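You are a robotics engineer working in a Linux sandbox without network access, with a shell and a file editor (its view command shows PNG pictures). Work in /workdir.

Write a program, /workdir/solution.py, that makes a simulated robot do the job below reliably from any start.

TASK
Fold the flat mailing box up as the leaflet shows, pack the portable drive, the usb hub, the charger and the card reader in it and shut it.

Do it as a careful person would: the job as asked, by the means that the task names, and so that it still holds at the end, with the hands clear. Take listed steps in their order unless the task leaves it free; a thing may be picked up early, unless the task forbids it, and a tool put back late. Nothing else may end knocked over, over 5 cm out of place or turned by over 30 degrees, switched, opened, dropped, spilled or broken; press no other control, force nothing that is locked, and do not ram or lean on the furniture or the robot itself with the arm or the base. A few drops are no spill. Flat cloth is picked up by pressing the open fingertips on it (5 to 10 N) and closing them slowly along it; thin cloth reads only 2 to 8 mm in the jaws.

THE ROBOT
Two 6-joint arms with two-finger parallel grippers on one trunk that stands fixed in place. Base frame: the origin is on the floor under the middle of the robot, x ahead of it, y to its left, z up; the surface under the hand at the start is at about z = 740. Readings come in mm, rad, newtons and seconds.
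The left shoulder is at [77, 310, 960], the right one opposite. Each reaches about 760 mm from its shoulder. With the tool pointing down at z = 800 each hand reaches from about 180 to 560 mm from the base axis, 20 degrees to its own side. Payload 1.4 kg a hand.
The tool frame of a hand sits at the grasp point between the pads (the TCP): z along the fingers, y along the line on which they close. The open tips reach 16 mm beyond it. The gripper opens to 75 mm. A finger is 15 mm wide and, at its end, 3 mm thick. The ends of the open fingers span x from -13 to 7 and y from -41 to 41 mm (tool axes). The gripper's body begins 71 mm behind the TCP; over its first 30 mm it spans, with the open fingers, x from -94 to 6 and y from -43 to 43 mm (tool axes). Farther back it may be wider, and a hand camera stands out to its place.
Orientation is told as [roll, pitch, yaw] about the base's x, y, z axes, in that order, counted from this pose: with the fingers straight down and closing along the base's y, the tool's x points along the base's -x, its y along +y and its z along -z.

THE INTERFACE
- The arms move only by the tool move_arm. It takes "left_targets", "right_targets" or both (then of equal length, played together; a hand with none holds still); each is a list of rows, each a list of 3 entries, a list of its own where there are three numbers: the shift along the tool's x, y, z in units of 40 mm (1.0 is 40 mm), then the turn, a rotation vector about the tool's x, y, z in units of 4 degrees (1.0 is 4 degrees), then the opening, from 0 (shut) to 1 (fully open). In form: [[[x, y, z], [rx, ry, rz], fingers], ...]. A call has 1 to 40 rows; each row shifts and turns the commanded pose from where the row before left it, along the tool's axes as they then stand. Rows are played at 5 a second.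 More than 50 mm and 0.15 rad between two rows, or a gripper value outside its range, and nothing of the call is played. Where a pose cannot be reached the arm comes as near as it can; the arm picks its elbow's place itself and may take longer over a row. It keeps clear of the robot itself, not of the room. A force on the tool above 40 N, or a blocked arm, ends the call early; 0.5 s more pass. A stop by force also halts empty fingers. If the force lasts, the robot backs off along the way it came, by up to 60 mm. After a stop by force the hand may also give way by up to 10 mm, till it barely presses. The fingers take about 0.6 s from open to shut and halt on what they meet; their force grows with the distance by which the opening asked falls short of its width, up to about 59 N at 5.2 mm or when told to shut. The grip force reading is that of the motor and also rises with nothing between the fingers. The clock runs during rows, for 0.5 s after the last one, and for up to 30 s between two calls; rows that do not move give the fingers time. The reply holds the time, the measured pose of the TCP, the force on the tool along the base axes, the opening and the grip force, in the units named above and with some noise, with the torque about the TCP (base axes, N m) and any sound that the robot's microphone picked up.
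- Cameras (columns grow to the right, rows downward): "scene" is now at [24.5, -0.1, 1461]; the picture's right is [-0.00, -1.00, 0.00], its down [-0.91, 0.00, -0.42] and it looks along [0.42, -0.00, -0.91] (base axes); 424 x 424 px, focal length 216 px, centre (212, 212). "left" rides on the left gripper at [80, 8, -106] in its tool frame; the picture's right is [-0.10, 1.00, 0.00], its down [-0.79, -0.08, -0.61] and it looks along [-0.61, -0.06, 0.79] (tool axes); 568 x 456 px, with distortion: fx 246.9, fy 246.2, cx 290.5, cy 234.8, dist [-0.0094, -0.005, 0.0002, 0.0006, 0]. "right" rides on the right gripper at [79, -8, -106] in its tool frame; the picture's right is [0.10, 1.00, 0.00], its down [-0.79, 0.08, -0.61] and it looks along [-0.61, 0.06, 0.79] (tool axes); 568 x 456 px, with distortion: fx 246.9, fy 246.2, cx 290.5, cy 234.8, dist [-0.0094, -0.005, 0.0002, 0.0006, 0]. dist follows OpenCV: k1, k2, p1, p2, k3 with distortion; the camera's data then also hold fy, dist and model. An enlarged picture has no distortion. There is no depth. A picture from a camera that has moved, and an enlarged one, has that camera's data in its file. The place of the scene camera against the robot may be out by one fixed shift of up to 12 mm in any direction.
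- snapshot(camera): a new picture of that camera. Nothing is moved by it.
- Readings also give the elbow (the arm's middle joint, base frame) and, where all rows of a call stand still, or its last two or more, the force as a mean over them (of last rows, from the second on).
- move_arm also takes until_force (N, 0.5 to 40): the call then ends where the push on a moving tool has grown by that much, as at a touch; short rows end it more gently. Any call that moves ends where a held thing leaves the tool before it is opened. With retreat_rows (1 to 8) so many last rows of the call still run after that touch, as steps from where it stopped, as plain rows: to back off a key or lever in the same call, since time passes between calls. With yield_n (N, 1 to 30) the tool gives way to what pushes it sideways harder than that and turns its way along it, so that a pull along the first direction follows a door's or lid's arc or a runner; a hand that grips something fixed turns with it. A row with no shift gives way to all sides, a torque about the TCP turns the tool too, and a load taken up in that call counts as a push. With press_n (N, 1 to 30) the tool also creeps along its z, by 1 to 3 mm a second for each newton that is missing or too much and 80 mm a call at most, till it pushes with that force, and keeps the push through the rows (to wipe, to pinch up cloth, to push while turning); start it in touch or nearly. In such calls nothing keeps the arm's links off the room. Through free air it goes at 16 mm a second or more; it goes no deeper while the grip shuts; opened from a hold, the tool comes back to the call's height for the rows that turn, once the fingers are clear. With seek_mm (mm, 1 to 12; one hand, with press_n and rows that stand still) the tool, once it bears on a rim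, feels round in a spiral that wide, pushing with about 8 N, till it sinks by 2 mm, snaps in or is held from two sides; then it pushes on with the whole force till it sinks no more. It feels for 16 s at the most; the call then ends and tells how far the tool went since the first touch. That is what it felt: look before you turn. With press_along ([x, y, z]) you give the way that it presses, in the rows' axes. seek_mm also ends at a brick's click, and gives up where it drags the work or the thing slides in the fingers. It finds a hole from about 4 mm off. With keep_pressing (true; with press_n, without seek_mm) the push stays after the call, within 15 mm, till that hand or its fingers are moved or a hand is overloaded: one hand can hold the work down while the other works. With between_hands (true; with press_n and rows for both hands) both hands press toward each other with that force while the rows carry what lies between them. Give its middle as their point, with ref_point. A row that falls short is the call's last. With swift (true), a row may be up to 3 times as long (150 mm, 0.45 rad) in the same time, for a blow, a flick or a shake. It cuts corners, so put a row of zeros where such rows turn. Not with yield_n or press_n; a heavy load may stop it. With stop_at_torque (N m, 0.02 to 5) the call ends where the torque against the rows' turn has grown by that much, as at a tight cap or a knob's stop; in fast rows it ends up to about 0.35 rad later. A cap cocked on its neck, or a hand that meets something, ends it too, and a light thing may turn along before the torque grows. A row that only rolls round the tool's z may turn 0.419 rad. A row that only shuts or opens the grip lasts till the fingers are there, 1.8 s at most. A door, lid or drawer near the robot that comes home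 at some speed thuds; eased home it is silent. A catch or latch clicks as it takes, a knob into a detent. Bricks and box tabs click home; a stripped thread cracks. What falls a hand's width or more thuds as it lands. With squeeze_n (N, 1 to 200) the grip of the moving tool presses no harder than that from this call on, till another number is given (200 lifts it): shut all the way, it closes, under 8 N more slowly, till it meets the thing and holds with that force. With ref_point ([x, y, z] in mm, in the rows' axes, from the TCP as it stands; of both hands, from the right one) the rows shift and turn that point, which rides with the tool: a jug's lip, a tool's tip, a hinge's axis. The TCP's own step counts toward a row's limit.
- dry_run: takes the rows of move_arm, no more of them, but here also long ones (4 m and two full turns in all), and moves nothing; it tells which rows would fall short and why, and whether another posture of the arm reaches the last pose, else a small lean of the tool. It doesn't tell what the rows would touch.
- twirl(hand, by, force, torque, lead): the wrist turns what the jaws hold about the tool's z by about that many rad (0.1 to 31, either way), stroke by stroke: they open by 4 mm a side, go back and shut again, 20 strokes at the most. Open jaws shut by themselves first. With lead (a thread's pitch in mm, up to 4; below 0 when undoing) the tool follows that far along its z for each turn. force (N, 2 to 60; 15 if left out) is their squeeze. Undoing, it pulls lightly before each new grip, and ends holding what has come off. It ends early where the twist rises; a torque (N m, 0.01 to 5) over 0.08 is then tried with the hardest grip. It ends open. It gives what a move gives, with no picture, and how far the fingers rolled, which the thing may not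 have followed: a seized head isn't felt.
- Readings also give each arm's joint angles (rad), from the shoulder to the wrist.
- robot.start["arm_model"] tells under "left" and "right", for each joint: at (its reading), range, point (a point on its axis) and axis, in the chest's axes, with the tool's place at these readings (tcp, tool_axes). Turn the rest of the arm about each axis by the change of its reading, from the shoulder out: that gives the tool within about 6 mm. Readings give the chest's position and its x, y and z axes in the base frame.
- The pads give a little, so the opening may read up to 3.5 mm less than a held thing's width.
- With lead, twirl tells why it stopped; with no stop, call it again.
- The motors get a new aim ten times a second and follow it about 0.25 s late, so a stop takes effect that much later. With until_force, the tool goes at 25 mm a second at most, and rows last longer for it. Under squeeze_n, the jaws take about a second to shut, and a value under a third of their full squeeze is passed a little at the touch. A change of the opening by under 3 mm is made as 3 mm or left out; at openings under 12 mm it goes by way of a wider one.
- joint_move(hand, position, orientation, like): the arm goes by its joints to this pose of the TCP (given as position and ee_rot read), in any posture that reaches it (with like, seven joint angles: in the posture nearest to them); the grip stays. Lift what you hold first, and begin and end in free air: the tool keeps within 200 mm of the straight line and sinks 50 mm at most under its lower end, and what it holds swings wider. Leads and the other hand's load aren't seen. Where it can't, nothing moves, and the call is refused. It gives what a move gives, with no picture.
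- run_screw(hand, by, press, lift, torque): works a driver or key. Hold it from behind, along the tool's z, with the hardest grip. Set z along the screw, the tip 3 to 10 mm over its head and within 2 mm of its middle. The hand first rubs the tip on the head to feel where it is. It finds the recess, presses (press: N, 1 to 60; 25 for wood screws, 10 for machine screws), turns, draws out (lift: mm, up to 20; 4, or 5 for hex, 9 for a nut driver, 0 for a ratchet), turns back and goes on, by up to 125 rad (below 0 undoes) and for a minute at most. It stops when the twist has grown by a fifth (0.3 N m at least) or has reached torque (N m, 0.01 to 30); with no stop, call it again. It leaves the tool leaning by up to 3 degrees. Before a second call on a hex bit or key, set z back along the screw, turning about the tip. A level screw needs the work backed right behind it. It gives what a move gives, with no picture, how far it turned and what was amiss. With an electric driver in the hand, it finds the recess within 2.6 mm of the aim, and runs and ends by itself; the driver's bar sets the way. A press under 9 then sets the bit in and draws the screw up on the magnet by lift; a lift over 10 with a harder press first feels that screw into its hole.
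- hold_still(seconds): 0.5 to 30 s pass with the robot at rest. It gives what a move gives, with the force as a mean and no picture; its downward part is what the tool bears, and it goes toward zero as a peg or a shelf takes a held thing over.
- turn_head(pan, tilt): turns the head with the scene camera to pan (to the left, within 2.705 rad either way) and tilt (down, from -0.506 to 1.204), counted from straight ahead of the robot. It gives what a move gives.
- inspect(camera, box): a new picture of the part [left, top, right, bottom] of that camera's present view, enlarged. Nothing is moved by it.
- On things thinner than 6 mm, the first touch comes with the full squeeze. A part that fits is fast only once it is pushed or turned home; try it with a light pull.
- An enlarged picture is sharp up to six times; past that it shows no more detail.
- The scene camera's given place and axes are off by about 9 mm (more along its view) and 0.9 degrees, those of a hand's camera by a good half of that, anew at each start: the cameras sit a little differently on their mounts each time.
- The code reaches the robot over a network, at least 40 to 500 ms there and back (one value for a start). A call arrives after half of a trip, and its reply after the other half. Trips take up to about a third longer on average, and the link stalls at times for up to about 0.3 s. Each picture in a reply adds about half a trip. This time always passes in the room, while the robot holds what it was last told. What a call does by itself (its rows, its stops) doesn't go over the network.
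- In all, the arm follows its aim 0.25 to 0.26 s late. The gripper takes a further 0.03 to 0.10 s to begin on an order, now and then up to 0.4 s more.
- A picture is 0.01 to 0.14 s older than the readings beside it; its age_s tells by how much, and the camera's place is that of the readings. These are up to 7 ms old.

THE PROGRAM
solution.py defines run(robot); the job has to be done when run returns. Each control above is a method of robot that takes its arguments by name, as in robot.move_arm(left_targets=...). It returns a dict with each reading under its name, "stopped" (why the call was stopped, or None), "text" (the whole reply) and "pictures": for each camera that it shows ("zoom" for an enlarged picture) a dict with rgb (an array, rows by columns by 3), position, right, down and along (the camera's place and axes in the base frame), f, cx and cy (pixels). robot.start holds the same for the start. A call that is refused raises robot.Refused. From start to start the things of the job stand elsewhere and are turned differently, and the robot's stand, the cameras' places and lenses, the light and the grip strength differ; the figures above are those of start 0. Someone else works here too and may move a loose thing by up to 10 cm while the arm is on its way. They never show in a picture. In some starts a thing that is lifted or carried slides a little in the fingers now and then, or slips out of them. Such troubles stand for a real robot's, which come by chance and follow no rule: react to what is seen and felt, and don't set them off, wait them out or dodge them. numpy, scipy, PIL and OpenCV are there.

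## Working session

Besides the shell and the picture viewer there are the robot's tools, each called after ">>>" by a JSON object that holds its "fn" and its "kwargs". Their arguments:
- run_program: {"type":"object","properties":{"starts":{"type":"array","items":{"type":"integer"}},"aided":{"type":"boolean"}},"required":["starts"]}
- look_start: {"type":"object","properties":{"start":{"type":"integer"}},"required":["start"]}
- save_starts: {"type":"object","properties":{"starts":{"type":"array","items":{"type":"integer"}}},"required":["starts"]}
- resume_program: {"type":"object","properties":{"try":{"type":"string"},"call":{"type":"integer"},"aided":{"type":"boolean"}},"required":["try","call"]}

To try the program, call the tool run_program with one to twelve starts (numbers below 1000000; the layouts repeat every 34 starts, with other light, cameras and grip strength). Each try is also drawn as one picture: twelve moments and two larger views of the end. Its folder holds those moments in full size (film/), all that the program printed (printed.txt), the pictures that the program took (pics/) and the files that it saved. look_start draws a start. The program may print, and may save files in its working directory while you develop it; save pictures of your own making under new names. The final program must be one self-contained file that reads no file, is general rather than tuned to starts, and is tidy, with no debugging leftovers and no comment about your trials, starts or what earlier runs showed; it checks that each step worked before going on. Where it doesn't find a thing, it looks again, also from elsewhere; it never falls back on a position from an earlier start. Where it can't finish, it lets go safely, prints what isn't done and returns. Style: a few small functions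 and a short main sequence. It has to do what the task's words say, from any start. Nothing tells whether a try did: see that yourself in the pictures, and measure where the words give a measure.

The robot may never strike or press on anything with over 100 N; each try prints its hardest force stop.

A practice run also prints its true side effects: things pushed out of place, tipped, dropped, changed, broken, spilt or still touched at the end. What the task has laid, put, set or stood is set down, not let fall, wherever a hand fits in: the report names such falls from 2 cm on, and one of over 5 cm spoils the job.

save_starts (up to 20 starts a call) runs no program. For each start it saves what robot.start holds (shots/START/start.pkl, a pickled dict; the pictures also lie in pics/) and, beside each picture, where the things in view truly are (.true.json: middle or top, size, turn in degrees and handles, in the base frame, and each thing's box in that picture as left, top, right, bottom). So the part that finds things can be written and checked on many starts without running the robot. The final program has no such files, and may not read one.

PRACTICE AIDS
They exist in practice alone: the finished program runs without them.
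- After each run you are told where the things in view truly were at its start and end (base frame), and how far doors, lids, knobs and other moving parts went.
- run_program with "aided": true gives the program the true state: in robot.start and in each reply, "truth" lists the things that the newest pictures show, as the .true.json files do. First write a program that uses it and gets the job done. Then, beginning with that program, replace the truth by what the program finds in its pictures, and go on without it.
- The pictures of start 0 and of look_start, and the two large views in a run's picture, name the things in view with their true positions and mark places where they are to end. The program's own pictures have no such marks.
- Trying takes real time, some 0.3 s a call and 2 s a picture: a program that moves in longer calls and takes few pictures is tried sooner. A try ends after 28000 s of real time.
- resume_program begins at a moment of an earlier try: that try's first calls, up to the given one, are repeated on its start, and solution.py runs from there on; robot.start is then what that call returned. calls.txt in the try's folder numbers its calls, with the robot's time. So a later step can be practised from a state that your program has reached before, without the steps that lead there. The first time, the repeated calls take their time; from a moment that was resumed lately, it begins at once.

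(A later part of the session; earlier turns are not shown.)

View /workdir/runs/095_start7/film.png

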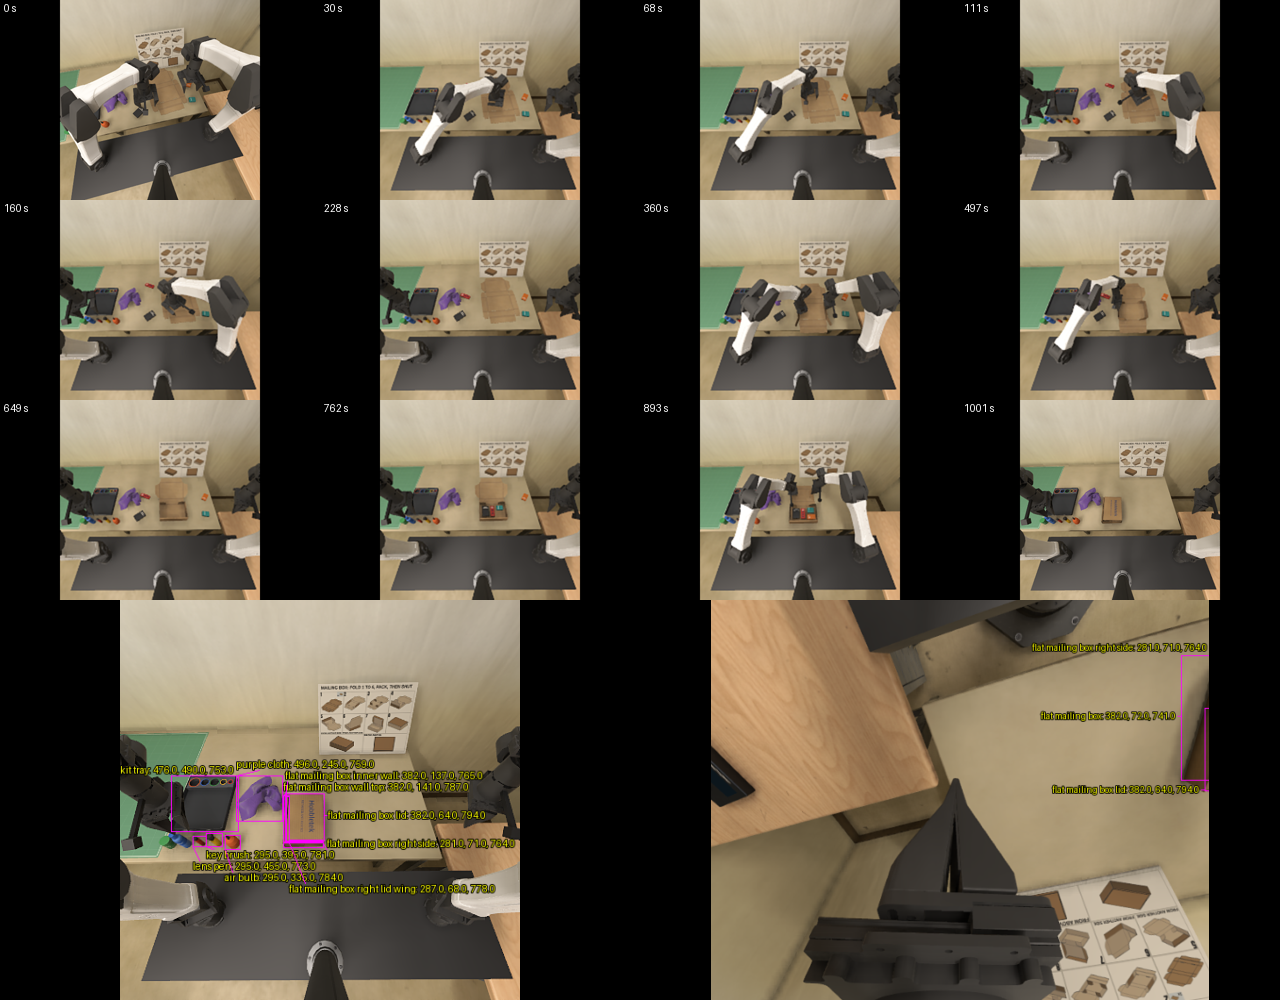

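```bash
cd /workdir; grep -n "carry\|missed\|HOVER.*err" runs/095_start7/trace.txt | awk '/missed/{print p4;print p3;print p2;print p1;print;n=6} n&&!/missed/{print;n--} {p4=p3;p3=p2;p2=p1;p1=$0}' | cut -c1-170; echo; grep "carry" runs/095_start7/trace.txt | grep "rea:" | cut -c1-170; echo; awk '/lay_lid_back/{f=1} f' runs/095_start1/trace.txt | cut -c1-210
```

```text
250:442 HOVER charger q0.57 [ 345.  -333.5   78. ] d[ 0.   3.5 -3. ] err[ 2  3 -1]
251:444 carry:1431 r[-27 -252 30] lag[1 2 4] F[0 0 1] o62.0 cha:391,-302,10,y168 
252:445 carry:1432 r[-28 -251 1] lag[3 2 3] F[0 -1 1] o62.0 cha:417,-280,10,y169 
253:446 carry:1433 r[-28 -251 0] lag[3 2 4] F[0 -1 0]  
254:moving the charger: the fingers missed it
257:453 HOVER portable drive q0.46 [376.5 -29.5   0.8] d[0.  0.5 0. ] err[5 0 0]
258:454 HOVER usb hub q0.52 [373.5 -83.5   0.8] d[0.5 0.  0.8] err[4 0 0]
259:455 HOVER charger q0.40 [ 415.  -276.5   72.8] d[-1.   1.  -2.2] err[ 1  0 -6]
260:456 HOVER card reader q0.72 [ 499.5 -369.   145.5] d[ 0.5  0.  -1.5] err[ 1  0 -2]
261:459 HOVER charger q0.60 [ 415.  -272.    79.5] d[0.  4.5 6.8] err[1 5 0]
262:461 carry:1431 r[42 -189 32] lag[3 0 2] F[1 0 0] o61.8  

486 carry:1437 r[116 -278 30] lag[2 1 1] F[0 0 -2] o39.0 rea:500,-373,34,y-122 
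487 carry:1437 r[-3 -159 31] lag[3 1 0] F[1 -1 -1] o39.0 rea:368,-262,35,y-178,t1 
488 carry:1437 r[-2 -157 58] lag[2 -1 -1] F[0 0 -1] o39.0 rea:369,-260,62,y-178,t1 
489 carry:1437 r[-25 -46 57] lag[3 0 0] F[0 -1 -1] o39.0 rea:345,-148,60,y-178,t1 
490 carry:1437 r[-26 -46 6] lag[4 0 0] F[1 0 5] o39.0 rea:344,-148,11,y-178,t1 

450 lay_lid_back:1552 r[182 -74 6] lag[4 4 4] F[-3 -1 3] BW=0 
451 lay_lid_back:1554 r[157 -70 75] lag[2 0 1] F[0 -1 -1] BW=8 
452 lift_off:971 l[-63 59 83] lag[-5 1 -3] F[-1 0 -1]  
454 t840 LOOK q0.84 [345.2  -9.    0.6] true-[-1.2  7.  -0.6] BW=7(nan) L=0(nan) 0.6s
457 come_down:976 l[191 150 10] lag[-1 -1 3] F[-2 -1 0]  
458 touch_table:982 l[192 150 1] lag[-2 -1 2] F[0 1 5]  
   TROUBLE in play: stopped in row 4 (left hand): the force on the tool passed its limit at 40 N (the readings are from after the stop); the commanded pose is now the measured one
459 fold_flap:1587 l[195 135 5] lag[0 0 0] F[1 0 0] BW=11 rea:320,-64,11,y180  stopped in row 4 (left hand): the force on the tool passed its limit at 40 N (the readings are from after the stop); the commanded 
folding the lid wings: stopped in row 4 (left hand): the force on the tool passed its limit at 40 N (the readings are from after the stop); the commanded pose is now the measured one
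460 let_go:706 l[179 172 98] lag[16 -37 -93] F[-1 -1 0]  
462 let_go:706 r[162 -60 178] lag[24 16 -105] F[0 -1 0]  
465 t863 LOOK q0.84 [344.8 -10.    0. ] true-[-0.8  7.  -0. ] LLW=2(nan) BW=10(nan) 0.6s
468 come_down:976 l[192 151 11] lag[-2 -2 2] F[0 1 0]  
469 touch_table:982 l[190 151 2] lag[0 -2 1] F[-1 2 6]  
470 fold_flap:1587 l[191 132 3] lag[-1 -5 0] F[-1 0 2]  
471 fold_flap:1588 r[180 -46 32] lag[0 1 0] F[0 0 1]  
472 fold_flap:1589 r[178 -47 5] lag[2 2 -3] F[-3 -1 7] l[191 125 4] lag[-1 2 -1] F[1 0 -2] LLW=10 BW=0 @343,-4,0 tilt3 dri:349,48,19,y90,t3 hub:345,-6,17,y-90,t3 cha:376,-62,15,y1,t3 rea:320,-65,13,y-180,t3 
473 fold_flap:1591 r[177 -48 0] lag[3 3 2] F[-2 -3 18] l[191 125 4] lag[-1 2 -1] F[0 2 -2] LLW=23 dri:349,49,12,y90 hub:345,-5,12,y-90 
474 sweep:1572 l[191 118 14] lag[-1 -2 -2] F[0 6 -2] LLW=38 rea:320,-65,11,y180 
475 sweep:1572 l[192 111 22] lag[-2 1 -2] F[1 4 -5] LLW=56 
476 sweep:1572 l[191 108 24] lag[-1 -4 3] F[-1 4 -2] LLW=64 
477 sweep:1572 l[191 102 26] lag[-1 -3 1] F[1 5 -3] LLW=76 
478 sweep:1572 l[191 94 27] lag[-1 -1 2] F[-1 5 -2] LLW=96 
479 sweep:1572 l[192 72 34] lag[-2 14 -6] F[-1 2 0] LLW=126 
480 sweep:1572 l[179 73 6] lag[11 0 14] F[-2 1 1] LLW=62 
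481 fold_flap:1598 l[176 77 -2] lag[14 -10 9] F[-2 1 24]  
482 fold_flap:1604 l[191 104 68] lag[-1 -1 2] F[0 0 -1]  
483 lift_off:971 r[182 -44 82] lag[-2 -1 -2] F[-1 -1 -1] BW=4 
485 t900 LOOK q0.85 [345.  -10.5  -0.1] true-[-1.   6.5  0.1] LLW=61(nan) BW=4(nan) 0.6s
488 come_down:976 l[190 152 10] lag[0 -3 3] F[0 0 1]  
489 touch_table:982 l[189 152 2] lag[1 -3 1] F[-1 0 5]  
490 fold_flap:1587 l[190 129 3] lag[0 -2 0] F[0 0 1]  
491 fold_flap:1588 r[180 -47 31] lag[0 2 1] F[0 1 1]  
492 fold_flap:1589 r[173 -49 2] lag[7 4 0] F[-3 -3 7] l[190 128 3] lag[0 -1 0] F[-1 1 0] BW=0 
493 fold_flap:1591 r[172 -52 1] lag[8 7 1] F[-3 -3 19] l[190 128 3] lag[0 -1 0] F[0 0 1]  
494 fold_flap:1595 l[186 108 18] lag[4 2 2] F[-1 1 -2] LLW=66 
495 sweep:1572 l[193 94 39] lag[-3 9 -13] F[0 2 -2] LLW=98 
496 sweep:1572 l[182 69 25] lag[8 15 3] F[-3 1 1] LLW=62 
497 sweep:1572 l[179 70 5] lag[11 0 13] F[-2 2 1]  
498 fold_flap:1598 l[175 74 -3] lag[15 -8 10] F[0 2 24]  
499 fold_flap:1604 l[194 101 71] lag[-4 0 -1] F[1 0 0]  
500 lift_off:971 r[184 -45 84] lag[-4 0 -4] F[1 0 -1] BW=4 @345,-3,0 rea:321,-65,11,y-180 
502 t933 LOOK q0.85 [345.8 -10.    0. ] true-[-0.8  7.  -0. ] LLW=61(nan) BW=4(nan) 0.5s
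505 come_down:976 l[189 149 12] lag[1 0 1] F[0 0 1]  
506 touch_table:982 l[187 150 2] lag[3 -1 1] F[-2 1 5]  
507 fold_flap:1587 l[189 127 3] lag[1 0 0] F[0 0 1]  
508 fold_flap:1588 r[181 -48 32] lag[-1 3 0] F[0 0 1]  
509 fold_flap:1589 r[173 -52 2] lag[7 7 0] F[-3 -2 8] l[188 127 3] lag[2 0 0] F[0 0 1] BW=0 
510 fold_flap:1591 r[172 -53 0] lag[8 8 2] F[-4 -3 20] l[188 126 3] lag[2 1 0] F[0 0 0]  
511 fold_flap:1595 l[185 107 18] lag[5 3 3] F[2 1 -1] LLW=67 
512 sweep:1572 l[192 94 38] lag[-2 8 -12] F[0 2 0] LLW=99 
513 sweep:1572 l[183 68 28] lag[7 16 1] F[-2 1 0] LLW=62 
514 sweep:1572 l[179 73 5] lag[11 -3 14] F[-1 1 2]  
515 fold_flap:1598 l[176 75 -1] lag[14 -10 8] F[-2 2 24]  
516 fold_flap:1604 l[191 102 68] lag[-1 -2 2] F[0 0 -1]  
517 lift_off:971 r[182 -46 83] lag[-2 1 -3] F[0 1 0] BW=4 cha:378,-61,13,y1 
519 t967 LOOK q0.85 [346.5 -10.    0.3] true-[-0.5  7.  -0.3] LLW=62(nan) BW=4(nan) 0.5s
ENDED GiveUp('folding the lid wings') [('plan', 8), ('shut_box', 1728), ('ensure', 1692)]
end t=967 calls=519 real=1361 cpu=55
```

View /workdir/runs/095_start1/film.png

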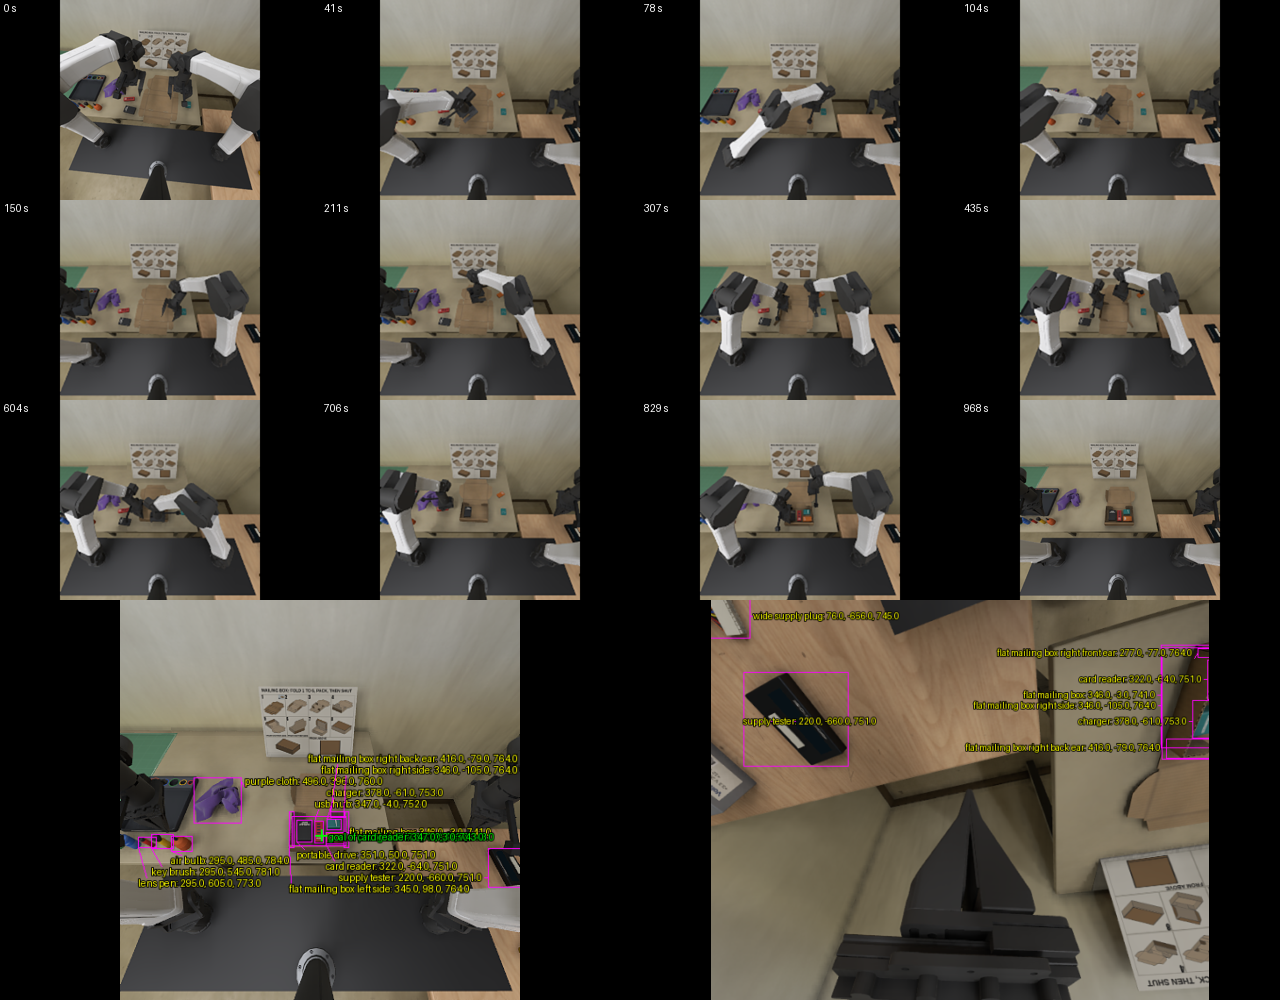

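```bash
cd /workdir && ls && wc -l src/*.py && cat src/a_base.py src/b_arm.py
```

```text
__pycache__
build.sh
cal.py
cal0.pkl
cal9.pkl
coll.py
dev.py
dry.py
evalfit.py
evalitems.py
evalplan.py
ex.py
fake.py
fake2.py
harness.py
last.sh
lay.py
lib.py
mont.py
pics
pr.sh
rp.sh
runs
shots
showfit.py
sol.py
solution.py
src
start0
steps.py
sub.py
t1.py
t10.py
t11.py
t2.py
t3.py
t4.py
t5.py
t6.py
t7.py
t8.py
t9.py
tmp
tv.py
vis.py
  139 src/a_base.py
  152 src/b_arm.py
  306 src/c_see.py
  164 src/d_rig.py
  181 src/e_calibrate.py
   90 src/f_hold.py
  235 src/g_tray.py
  270 src/h_items.py
  143 src/i_lid.py
   66 src/j_main.py
 1746 total
"""Fold the flat mailing box as the leaflet shows, pack the four devices in it and shut it.

Lengths are in mm, forces in N and angles in degrees (joint angles in rad). The box frame has its
origin on the table under the middle of the base panel, u towards the lid, v to the left and z up.
A hand, and the side of the box that it works on, is named by the sign of v.
"""
import itertools
from contextlib import suppress
from dataclasses import dataclass, field, replace
from functools import cached_property, lru_cache

import cv2
import numpy as np
from scipy.ndimage import convolve1d, map_coordinates, maximum_filter1d, minimum_filter1d
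from scipy.optimize import least_squares
from scipy.spatial import cKDTree
from scipy.spatial.transform import Rotation

LEFT, RIGHT = 1, -1
HANDS = {LEFT: 'left', RIGHT: 'right'}
TABLE = 740.0
CARD = 2.6
U, V, UP = np.eye(3)
DOWN = np.diag([-1.0, 1.0, -1.0])
TIP = np.array([0.0, 0.0, 16.0])
NO_FORCE = np.zeros(3)


class Trouble(Exception):
    """A step did not go as planned; the hands let go and the robot looks again."""


class GiveUp(Exception):
    """A step cannot be done; the message names it."""


# ------------------------------------------------------------------------------------ geometry

def vec(*values):
    return np.array(values, float)


def norm(x):
    return float(np.linalg.norm(x))


def cos_sin(angle):
    return np.cos(np.radians(angle)), np.sin(np.radians(angle))


def rot(axis, angle=1.0):
    """Rotation by the rotation vector axis * angle."""
    return cv2.Rodrigues(np.radians(np.asarray(axis, float) * angle))[0]


def turn_between(first, second):
    """Rotation vector from one set of axes to another, told in the first."""
    return np.degrees(Rotation.from_matrix(first.T @ second).as_rotvec())


def frame(place):
    """Origin and axes of a thing that stands on the table at (x, y, yaw)."""
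    return vec(place[0], place[1], TABLE), rot(UP, place[2])


def placed(place, points):
    origin, axes = frame(place)
    return origin + np.asarray(points, float) @ axes.T


def seen_from(place, points):
    origin, axes = frame(place)
    return (points - origin) @ axes


def tool(lean=0, pitch=0, yaw=0):
    """Axes of a hand that points down, its wrist leant towards +v and pitched towards +u."""
    return rot(U, -lean) @ rot(UP, yaw) @ rot(V, pitch) @ DOWN


def climb(score, start, steps, halvings):
    """Maximise a score one number at a time, with steps that shrink."""
    best, top = np.array(start, float), score(start)
    for scale in 0.5 ** np.arange(halvings + 1):
        for _ in range(8):
            before = top
            for step in np.r_[np.diag(steps), -np.diag(steps)] * scale:
                while (value := score(best + step)) > top:
                    best, top = best + step, value
            if top == before:
                break
    return best, top


@dataclass
class Aim:
    """Where the point `at` of a hand is to be, with what axes, opening and force on the work."""
    p: np.ndarray
    R: np.ndarray
    g: float = 0.0
    F: np.ndarray = field(default_factory=NO_FORCE.copy)
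    at: np.ndarray = field(default_factory=TIP.copy)

    def __post_init__(self):
        self.p, self.F, self.at = vec(*self.p), vec(*self.F), vec(*self.at)

    def but(self, **changes):
        if 'at' in changes and 'p' not in changes:
            changes['p'] = self.p + self.R @ (vec(*changes['at']) - self.at)
        return replace(self, **changes)

    def shifted(self, shift):
        return self.but(p=self.p + shift)

    def out_of(self, place):
        """The same aim in the base frame, if it is told in the frame of a place."""
        axes = frame(place)[1]
        return self.but(p=placed(place, self.p), R=axes @ self.R, F=axes @ self.F)

    def into(self, place):
        axes = frame(place)[1]
        return self.but(p=seen_from(place, self.p), R=axes.T @ self.R, F=axes.T @ self.F)


def interpolate(start, goals, step=30, turn=6, force_step=2.5):
    """Aims in small steps through goals; a goal is an aim, a dict of changes or a point."""
    way = [start]
    for goal in goals:
        if not isinstance(goal, Aim):
            goal = way[-1].but(**goal) if isinstance(goal, dict) else way[-1].but(p=goal)
        last = way[-1].but(at=goal.at)
        shift, spin, more = goal.p - last.p, turn_between(last.R, goal.R), goal.F - last.F
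        size = max(norm(shift) / step, norm(spin) / turn, norm(more) / force_step)
        count = max(1, int(np.ceil(size - 1e-6)))
        way += [goal.but(p=last.p + shift * k, R=last.R @ rot(spin, k), F=last.F + more * k)
                for k in np.arange(1, count + 1) / count]
    return way[1:]


# ------------------------------------------------------------------------------------ the arms

LOW = vec(-2.5, -1.536, 0.45, -1.536, -1.536, -2.059)
HIGH = vec(2.5, 2.059, 3.054, 1.536, 1.536, 2.059)
STIFFNESS = vec(80, 80, 80, 10, 10, 10) * 1000
FRICTION = np.radians([0.25, 0.7, 0.5, 0.35, 0.35, 0.3])
LINKS = (((20, 0, 0), V, 0), ((0, 0, 264), V, -90), ((245, 0, 60), V, -90),
         ((0, 0, -74), U, 0), ((0, 0, 0), UP, 0))
WRIST = vec(-44, 0, -166.3)
SHOULDER_PLATE = (163, 843)
# Likely size of an arm's errors: joint zeros, base shift and turn, camera shift and turn, sag.
ERROR_SIZE = np.r_[2, 2, 2, 6, 6, 6, 30, 30, 30, 1, 1, 1, 5, 5, 6, 0.8, 0.8, 0.8,
                   0.01, 0.15, 0.3, 1, 1, 1]


@lru_cache(maxsize=64)
def hand_balls(opening):
    """Balls (x, y, z, radius in tool axes) that outline the fingers, their body and the camera."""
    finger = [(x, opening / 2 + 1.5 + 0.1 * back, 15 - back, 2.5 + 0.1 * back)
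              for back in range(0, 81, 10) for x in np.linspace(4, -5 - back, 2 + back // 15)]
    body = [(x, y, -80, 9) for x in np.linspace(-86, -2, 6) for y in (7, 22, 37)]
    half = np.array(finger + body)
    return np.r_[half, half * [1, -1, 1, 1], [(82, 0, -108, 25), (45, 0, -130, 12)]]


class Arm:
    """Kinematics of one arm, the errors of its readings, and what it was last told."""

    def __init__(self, side, start):
        self.side, self.name = side, HANDS[side]
        self.base = vec(*start['chest position']) + vec(60, 300 * side, 0)
        self.errors = np.zeros(len(ERROR_SIZE))
        self.mount = View(start['pictures'][self.name]).pose_in(*self.read(start))
        self.take_up(start, start[self.name + '_opening'])

    def read(self, reply):
        axes = Rotation.from_euler('xyz', reply[self.name + '_ee_rot']).as_matrix() @ DOWN
        return vec(*reply[self.name + '_position']), axes

    def take_up(self, reply, opening):
        """Go on from the measured pose."""
        self.told = (*self.read(reply), min(opening, 75))
        self.rest_at(self.joints(*self.read(reply)))

    def rest_at(self, joints):
        p, axes = self.true_pose(joints)
        self.aim = Aim(p + axes @ TIP, axes, self.told[2])
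        self.last, self.drag = joints, np.zeros(6)

    def chain(self, joints):
        """Tool place, tool axes, joint points and joint axes."""
        p, turned = self.base, rot(UP, np.degrees(joints[0]))
        points, axes = [p], [UP]
        for (offset, axis, zero), angle in zip(LINKS, np.degrees(joints[1:])):
            p = p + turned @ offset
            points.append(p)
            axes.append(turned @ axis)
            turned = turned @ rot(axis, angle + zero)
        return p + turned @ WRIST, turned @ DOWN, np.array(points), np.array(axes)

    def joints(self, p, axes):
        """Joint angles for a tool pose; beyond reach the elbow comes out past its end."""
        wrist = p - axes @ DOWN @ WRIST - self.base
        swing = np.arctan2(wrist[1], wrist[0])
        hand = rot(UP, -np.degrees(swing)) @ axes @ DOWN
        pitch = np.arctan2(hand[0, 2], hand[2, 2])
        x, z = np.hypot(*wrist[:2]) - 20 + 74 * np.sin(pitch), wrist[2] + 74 * np.cos(pitch)
        upper, fore = 264, np.hypot(245, 60)
        bend = np.arccos(np.clip((x * x + z * z - upper ** 2 - fore ** 2) / (2 * upper * fore), -1, 1))
        lift = np.arctan2(x, z) - np.arctan2(fore * np.sin(bend), upper + fore * np.cos(bend))
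        elbow = bend + np.arctan2(60, 245)
        return vec(swing, lift, elbow, pitch - lift - elbow + np.pi,
                   np.arcsin(np.clip(-hand[1, 2], -1, 1)), np.arctan2(hand[1, 0], hand[1, 1]))

    def load(self, joints):
        """Gravity's torque on each joint (N m), less its usual value."""
        p, hand, points, axes = self.chain(joints)
        middles = [*(points[1:4] + points[2:5]) / 2, points[4] + 10 * hand[:, 2],
                   p + hand @ vec(-30, 0, -95)]
        levers = np.array(middles)[:, None] - points
        torques = (axes[:, 0] * levers[..., 1] - axes[:, 1] * levers[..., 0]) * np.tri(5, 6, 1)
        return -9.81e-3 * vec(1.4, 1.0, 0.45, 0.4, 0.75) @ torques - vec(0, 10, 5, 0, 0, 0)

    def true_pose(self, joints, errors=None, load=None):
        """Where the tool really is when the motors read these angles."""
        errors = self.errors if errors is None else errors
        load = self.load(joints) if load is None else load
        p, axes = self.chain(joints + np.radians(errors[:6] + errors[18:] * load))[:2]
        middle, skew = vec(400, 0, TABLE), rot(errors[9:12])
        return middle + skew @ (p - middle) + errors[6:9], skew @ axes

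    def true_mount(self, errors=None):
        errors = self.errors if errors is None else errors
        return self.mount[0] + errors[12:15], rot(errors[15:18]) @ self.mount[1]

    def true_camera(self, joints, errors=None, load=None):
        (p, axes), (at, looks) = self.true_pose(joints, errors, load), self.true_mount(errors)
        return p + axes @ at, axes @ looks

    def solve(self, aim):
        """Motor angles that put the hand at an aim, and how far beyond them its force lies."""
        middle, skew = vec(400, 0, TABLE), rot(self.errors[9:12])
        p = middle + skew.T @ (aim.p - aim.R @ aim.at - middle - self.errors[6:9])
        true = self.joints(p, skew.T @ aim.R)
        joints = true - np.radians(self.errors[:6] + self.errors[18:] * self.load(true))
        p, hand, points, axes = self.chain(joints)
        give = np.cross(axes, p + hand @ aim.at - points) @ aim.F / STIFFNESS
        room = min(np.min([joints - LOW, HIGH - joints, joints + give - LOW, HIGH - joints - give]),
                   true[2] - LOW[2])
        return joints, give, room

    def can(self, aim, spare=0.06):
        """Whether the joints reach an aim with the hand clear of the robot's shoulder plate."""
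        joints, give, room = self.solve(aim)
        if room < spare:
            return False
        (p, axes), balls = self.chain(joints + give)[:2], hand_balls(aim.g)
        x, _, z = (p + balls[:, :3] @ axes.T).T
        return not np.any((x - balls[:, 3] < SHOULDER_PLATE[0]) & (z - balls[:, 3] < SHOULDER_PLATE[1]))

    def commands(self, way):
        """Poses to tell for a row of aims, making up for the joints' softness and friction."""
        solved = [self.solve(aim) for aim in way]
        if min(room for _, _, room in solved) < 0.02:
            raise Trouble(f'the {self.name} hand cannot reach')
        poses = []
        for aim, (joints, give, _) in zip(way, solved):
            self.drag = np.clip(self.drag + 4 * (joints - self.last), -FRICTION, FRICTION)
            self.last, self.aim = joints, aim
            poses.append((*self.chain(joints + give + self.drag)[:2], aim.g))
        return poses

    def swing(self, joints, opening):
        """Poses to tell for going straight by the joints."""
        start = self.joints(*self.told[:2])
        travel = norm(self.chain(joints)[0] - self.told[0])
        count = int(max(np.abs(joints - start).max() / 0.08, travel / 38)) + 1
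        return [(*self.chain(start + (joints - start) * (k + 1) / count)[:2], opening)
                for k in range(count)]

    def rows(self, poses):
        """Rows of move_arm through poses, each with the pose that it ends in."""
        rows, (p, axes, _) = [], self.told
        for goal, goal_axes, opening in poses:
            for aim in interpolate(Aim(p, axes), [Aim(goal, goal_axes)], step=48, turn=8.4):
                row = [(axes.T @ (aim.p - p) / 40).tolist(), (turn_between(axes, aim.R) / 4).tolist(),
                       float(np.clip(opening / 75, 0, 1))]
                p, axes = aim.p, aim.R
                rows.append((row, (p, axes, opening)))
        return rows
```

```bash
cd /workdir && cat src/i_lid.py src/j_main.py
```

```text
# ------------------------------------------------------------------------------------ steps 7 and 8

LID_HINGE = vec(71.6, 0, 46.6)


def lay_lid_back(rig):
    """Hold the tray by its front wall and press the lid down, so that its flaps can be folded on the table."""
    def on_lid(angle, force, above=0):
        point, normal = on_flap(1, angle, 0, 115, -70)
        return Aim(point + (CARD / 2 + above) * normal, leaning(RIGHT, 15, -25), 0, -force * normal)

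    now = rig.box.folds['back'] + 0.6 * rig.box.folds['lid']
    hold_down(rig, LEFT, (-68, 60, RIM + 1), 8, 20, 3)
    rig.swing({RIGHT: on_lid(now + 15, 0, 20)})
    rig.move(RIGHT, *[on_lid(angle, np.clip((now + 3 - angle) / 6, 0, 2.5)) for angle in np.arange(now + 6, 9, -10)],
             on_lid(4, 3), step=10)
    rig.move(RIGHT, on_lid(10, 0), on_lid(25, 0), on_lid(40, 0), step=15, force_step=4)
    lift_off(rig, LEFT)
    rig.box.folds |= dict(back=13, lid=0)


def sweep(rig, side, crease, inward, radius, axes, force, end):
    """Drive the fingertips round a crease from outside, with as much force as the card turns out to need."""
    goal = None
    for _ in range(18):
        off = rig.tip(side) - 0.8 * rig.aim(side).F * [1, 1, 0] - crease
        angle, distance = np.degrees(np.arctan2(off[2], -off @ inward)), np.hypot(off[2], off @ inward)
        if angle > end - 3:
            return
        if goal:
            force = np.clip(force + (goal - angle - 4) * 0.1, 3.5, 14)
        goal = min(angle + 18, end + 1)
        (c, s), (c2, s2) = cos_sin(goal), cos_sin(max(angle + 9, 45))
        push = force * (s2 * inward + c2 * UP) + np.clip((radius - distance) * 0.3, -2, 2) * (s2 * UP - c2 * inward)
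        rig.move(side, dict(p=crease + radius * (s * UP - c * inward) + 0.8 * push * [1, 1, 0], F=push, R=axes(goal)),
                 step=6, force_step=4, slack=40)
    raise Trouble('the flap does not fold')


def fold_flap(rig, side, name, crease, holder, pitch, force, end, turn=0):
    """Slip a finger under a flap of the lid, press the lid on the table and sweep the flap up and over."""
    inward, folded = rot(UP, turn) @ V * -side, rig.box.folds[name] > 20

    def axes(angle):
        return leaning(side, np.interp(angle, [40, 110], [45, 25]), pitch, turn)

    hold = reach_over(rig, -side, *holder, turn)
    beside = Aim(crease - 52 * inward + 3 * UP, axes(0), at=(3, 0, 16))
    low = crease + (touch_table(rig, side, beside, NO_FORCE) + 1.5) * UP
    rig.move(side, dict(p=low - 50 * inward, F=NO_FORCE), low - 30 * inward, step=8, force_step=4)
    rig.move(-side, hold.but(p=hold.p + 30 * UP, F=NO_FORCE))
    rig.move_both({-side: [hold.but(F=-3 * UP)], side: [dict(F=(0.7 * inward + 1.5 * UP) * (not folded))]},
                  step=5, force_step=4)
    rig.move_both({-side: [hold], side: [dict(F=(2 * inward + 3 * UP) * (not folded))]}, force_step=4)
    crease = crease + inward * np.clip((rig.tip(-side) - hold.p) @ inward * 0.7, -5, 5)
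    if folded:
        c, s = cos_sin(min(rig.box.folds[name], end) - 12)
        rig.move(side, dict(p=crease + 27 * (s * UP - c * inward), F=1.5 * inward + UP), step=6)
    sweep(rig, side, crease + UP * CARD / 2, inward, 27.5, axes, force - 1.5 * folded, end)
    if end > 110:
        rig.move(side, dict(p=crease + 27 * inward + 7 * UP, F=-22 * UP), step=4, force_step=3)
        away = [dict(p=crease + 23 * inward + 18 * UP, F=-3 * UP), dict(p=crease + 8 * inward + 32 * UP, F=NO_FORCE),
                crease - 8 * inward + 70 * UP]
    else:
        away = [dict(p=crease - 22 * inward + 20 * UP, F=NO_FORCE), crease - 45 * inward + 22 * UP,
                crease - 55 * inward + 70 * UP]
    rig.move(side, *away, step=12, force_step=5)
    lift_off(rig, -side)
    rig.box.folds[name] = 0.6 * (160 if end > 110 else end)


def fold_wing(rig, side):
    fold_flap(rig, side, ('wing', side), vec(190, 97 * side, 0), ((180, -45 * side, 2), 15, 20, -28), -16, 6, 140)


def fold_tuck(rig):
    """The tuck is folded only half way: its spring is what later holds the lid shut."""
    fold_flap(rig, RIGHT, 'tuck', vec(251, 0, 0), ((183, 0, 2), 21, 35, -5), -5, 7.5, 80, turn=90)


def behind_lid(angle, force, behind=0, radius=118, lean=45):
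    """The right fingertips on the lid's outer face; the angle counts the back wall's fold and the lid's."""
    back = np.interp(angle, [0, 20, 98], [0, 14, 90])
    point, normal = on_flap(1, back, angle - back, 45.3 + radius, 0, 45.3)
    return Aim(point - (CARD / 2 + behind) * normal, leaning(RIGHT, lean, -5, 90), 0, force * normal, (3, 0, 16))


def astride_tuck(slope, tuck, share=1):
    """One left finger on the lid, which slopes up by so much, and the other on the tuck."""
    (c, s), (c2, s2) = cos_sin(slope), cos_sin(tuck)
    along, down = vec(-c, 0, s), vec(-s, 0, -c)
    along_tuck, outward = c2 * along + s2 * down, s2 * along - c2 * down
    on_lid = LID_HINGE + 115 * along - 1.3 * down
    across = LID_HINGE + 134 * along + 27 * along_tuck + 1.3 * outward - on_lid
    push = share * 7.4 * np.clip((tuck - 52) / 50, 0, 1)
    force = share * max(0.3, (0.28 - push * (0.027 + 0.134 * c2)) / 0.115) * down - push * outward
    y = across / norm(across)
    z = y * y[2] - UP
    axes = np.c_[np.cross(y, z) / norm(z), y, z / norm(z)]
    return Aim(on_lid + 0.8 * force * [1, 1, 0], axes, norm(across) - 1.5, force, (0, -norm(across) / 2 - 0.75, 16))


def behind_back_wall(force, out=0, height=35):
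    return Aim((73 + out - 0.8 * force, 0, height), leaning(RIGHT, 30, -5, 90), 0, -force * U, (0, 2.5, 16))


def swing_lid_over(rig):
    """The left hand holds the front wall down while the right brings the lid over the tray."""
    now = max(0, rig.box.folds['back'] + rig.box.folds['lid'] - 20)
    hold_down(rig, LEFT, (-68, 0, RIM + 1), 10, 35, -5, 90)
    beyond, under = (behind_lid(now, 0, -8 * (now < 5), radius) for radius in (179, 111))
    come_down(rig, RIGHT, beyond, 70)
    rig.move(RIGHT, under, step=15)
    rig.move(RIGHT, *[behind_lid(angle, np.interp(angle, [85, 100], [2, 2.8]), np.interp(angle, [0, 45, 70], [10, 5, 0]))
                      for angle in np.arange(now + 20, 121, 10)], behind_lid(120, 2.8), step=12)
    rig.move(RIGHT, behind_lid(130, 3, 0, 105, 40), behind_lid(140, 3.6, 0, 85, 40), behind_lid(150, 4, 0, 72, 40), step=8)
    rig.move(LEFT, dict(F=NO_FORCE), dict(p=(-105, 0, 64), at=TIP), (-125, 0, 125), force_step=5)


def shut_lid(rig):
    """The left hand takes the lid over and steers the tuck in, while the right keeps the box from sliding."""
    swing_lid_over(rig)
    over = astride_tuck(30, 50, 0)
    rig.move(LEFT, over.shifted(20 * UP), over.shifted(4 * UP))
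    rig.move_both({LEFT: [astride_tuck(29, 52, 0.5), astride_tuck(28, 54)],
                   RIGHT: [behind_lid(150, 2, 0, 72, 40), behind_lid(150, 0, 10, 72, 40)]})
    rig.move(RIGHT, (50, 0, 110), behind_back_wall(0, 15, 70), behind_back_wall(0, 8))
    ease = np.zeros(3)
    for slope, tuck in ((27, 65), (25, 78), (23, 90), (22, 101), (19, 101), (16, 101), (13, 97), (10, 92)):
        aim = astride_tuck(slope, tuck)
        rig.move_both({LEFT: [aim.but(F=aim.F + ease)], RIGHT: [behind_back_wall(aim.F[0] + ease[0])]},
                      step=4, force_step=1)
        lag = {side: rig.aim(side).p - rig.tip(side) for side in HANDS}
        ease = np.clip(ease + vec(0.15 * (lag[LEFT] - lag[RIGHT])[0], 0, 0.1 * lag[LEFT][2]), -2, 2)
    slack = aim.but(p=aim.p - 0.8 * aim.F * [1, 1, 0], F=-1.5 * UP)
    rig.move_both({LEFT: [slack], RIGHT: [behind_back_wall(0, 3)]}, step=4, force_step=2)
    rig.move(RIGHT, behind_back_wall(0, 15, 70), behind_lid(168, 0, 10, 85, 30), behind_lid(170, 3, 0, 85, 30))
    rig.move(LEFT, dict(F=NO_FORCE), slack.p + vec(-40, 0, 20), (-150, 0, 120))
    rig.move(RIGHT, behind_lid(175, 6, 0, 85, 30), behind_lid(180, 8, 0, 85, 30), dict(F=-12 * UP), step=6)
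    lift_off(rig, RIGHT)
    rig.box.folds |= dict(back=88, lid=92, tuck=85)


# ------------------------------------------------------------------------------------ the job

ROOMY, TURNING, TURNED = vec(345, -10, 0), vec(345, 25, -45), vec(380, 60, -90)


def ensure(rig, what, is_done, act, unknown=(), tries=4):
    """Do a step and look at its result; do it again if it did not work."""
    for _ in range(tries):
        if not is_done():
            attempt(rig, what, act, unknown)
    if not is_done():
        raise GiveUp(what)


def keep_at(rig, *way):
    def is_there():
        return norm((rig.box.place - way[-1])[:2]) < 12 and abs(rig.box.place[2] - way[-1][2]) < 5
    ensure(rig, 'sliding the box into place', is_there, lambda: slide_box(rig, *way))


def fold_tray(rig, first, work):
    """Steps 1 to 6 of the leaflet."""
    box, folds = rig.box, rig.box.folds
    for side in (first, -first):
        clear_way(rig, first, work)
        ensure(rig, 'folding the side walls up', lambda: side_is_up(box, side), lambda: fold_side(rig, side),
               [('side', side), ('front ear', side), ('back ear', side)])
        clear_way(rig, first, work)
        keep_at(rig, work)
    for side in HANDS:
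        ears = [('front ear', side), ('back ear', side)]
        ensure(rig, 'folding the ears in', lambda: all(ear_is_in(box, *ear) for ear in ears),
               lambda: fold_ears(rig, side), [*ears, ('side', side)])
        keep_at(rig, work)
    ensure(rig, 'folding the front wall up', lambda: folds['front'] > 32, lambda: raise_front(rig), ['front'])
    keep_at(rig, work)
    ensure(rig, 'rolling the inner wall over', lambda: is_rolled(box), lambda: roll_front(rig), ['front'])
    clear_way(rig, first, work)
    ensure(rig, 'folding the back wall up', lambda: folds['back'] > 28, lambda: raise_back(rig), ['back', 'lid'])


def shut_box(rig):
    """Steps 7 and 8 of the leaflet."""
    folds = rig.box.folds
    keep_at(rig, ROOMY)
    ensure(rig, 'laying the lid back', lambda: folds['back'] < 22, lambda: lay_lid_back(rig), ['back', 'lid'])
    for side in HANDS:
        ensure(rig, 'folding the lid wings', lambda: folds['wing', side] > 86, lambda: fold_wing(rig, side),
               [('wing', side), 'back'])
    keep_at(rig, TURNING, TURNED)
    ensure(rig, 'folding the tuck flap', lambda: folds['tuck'] > 36, lambda: fold_tuck(rig), ['tuck', 'back'])
    ensure(rig, 'shutting the lid', lambda: folds['back'] + folds['lid'] > 167, lambda: shut_lid(rig),
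           ['back', 'lid'])


def run(robot):
    rig = Rig(robot)
    try:
        calibrate(rig)
        fold_tray(rig, *choose_work(rig))
        pack(rig)
        shut_box(rig)
        print('The box is folded, packed and shut.')
    except (GiveUp, Trouble, robot.Refused) as reason:
        print(f'Not done: {reason}, and the steps after it.')
        rig.let_go()
```

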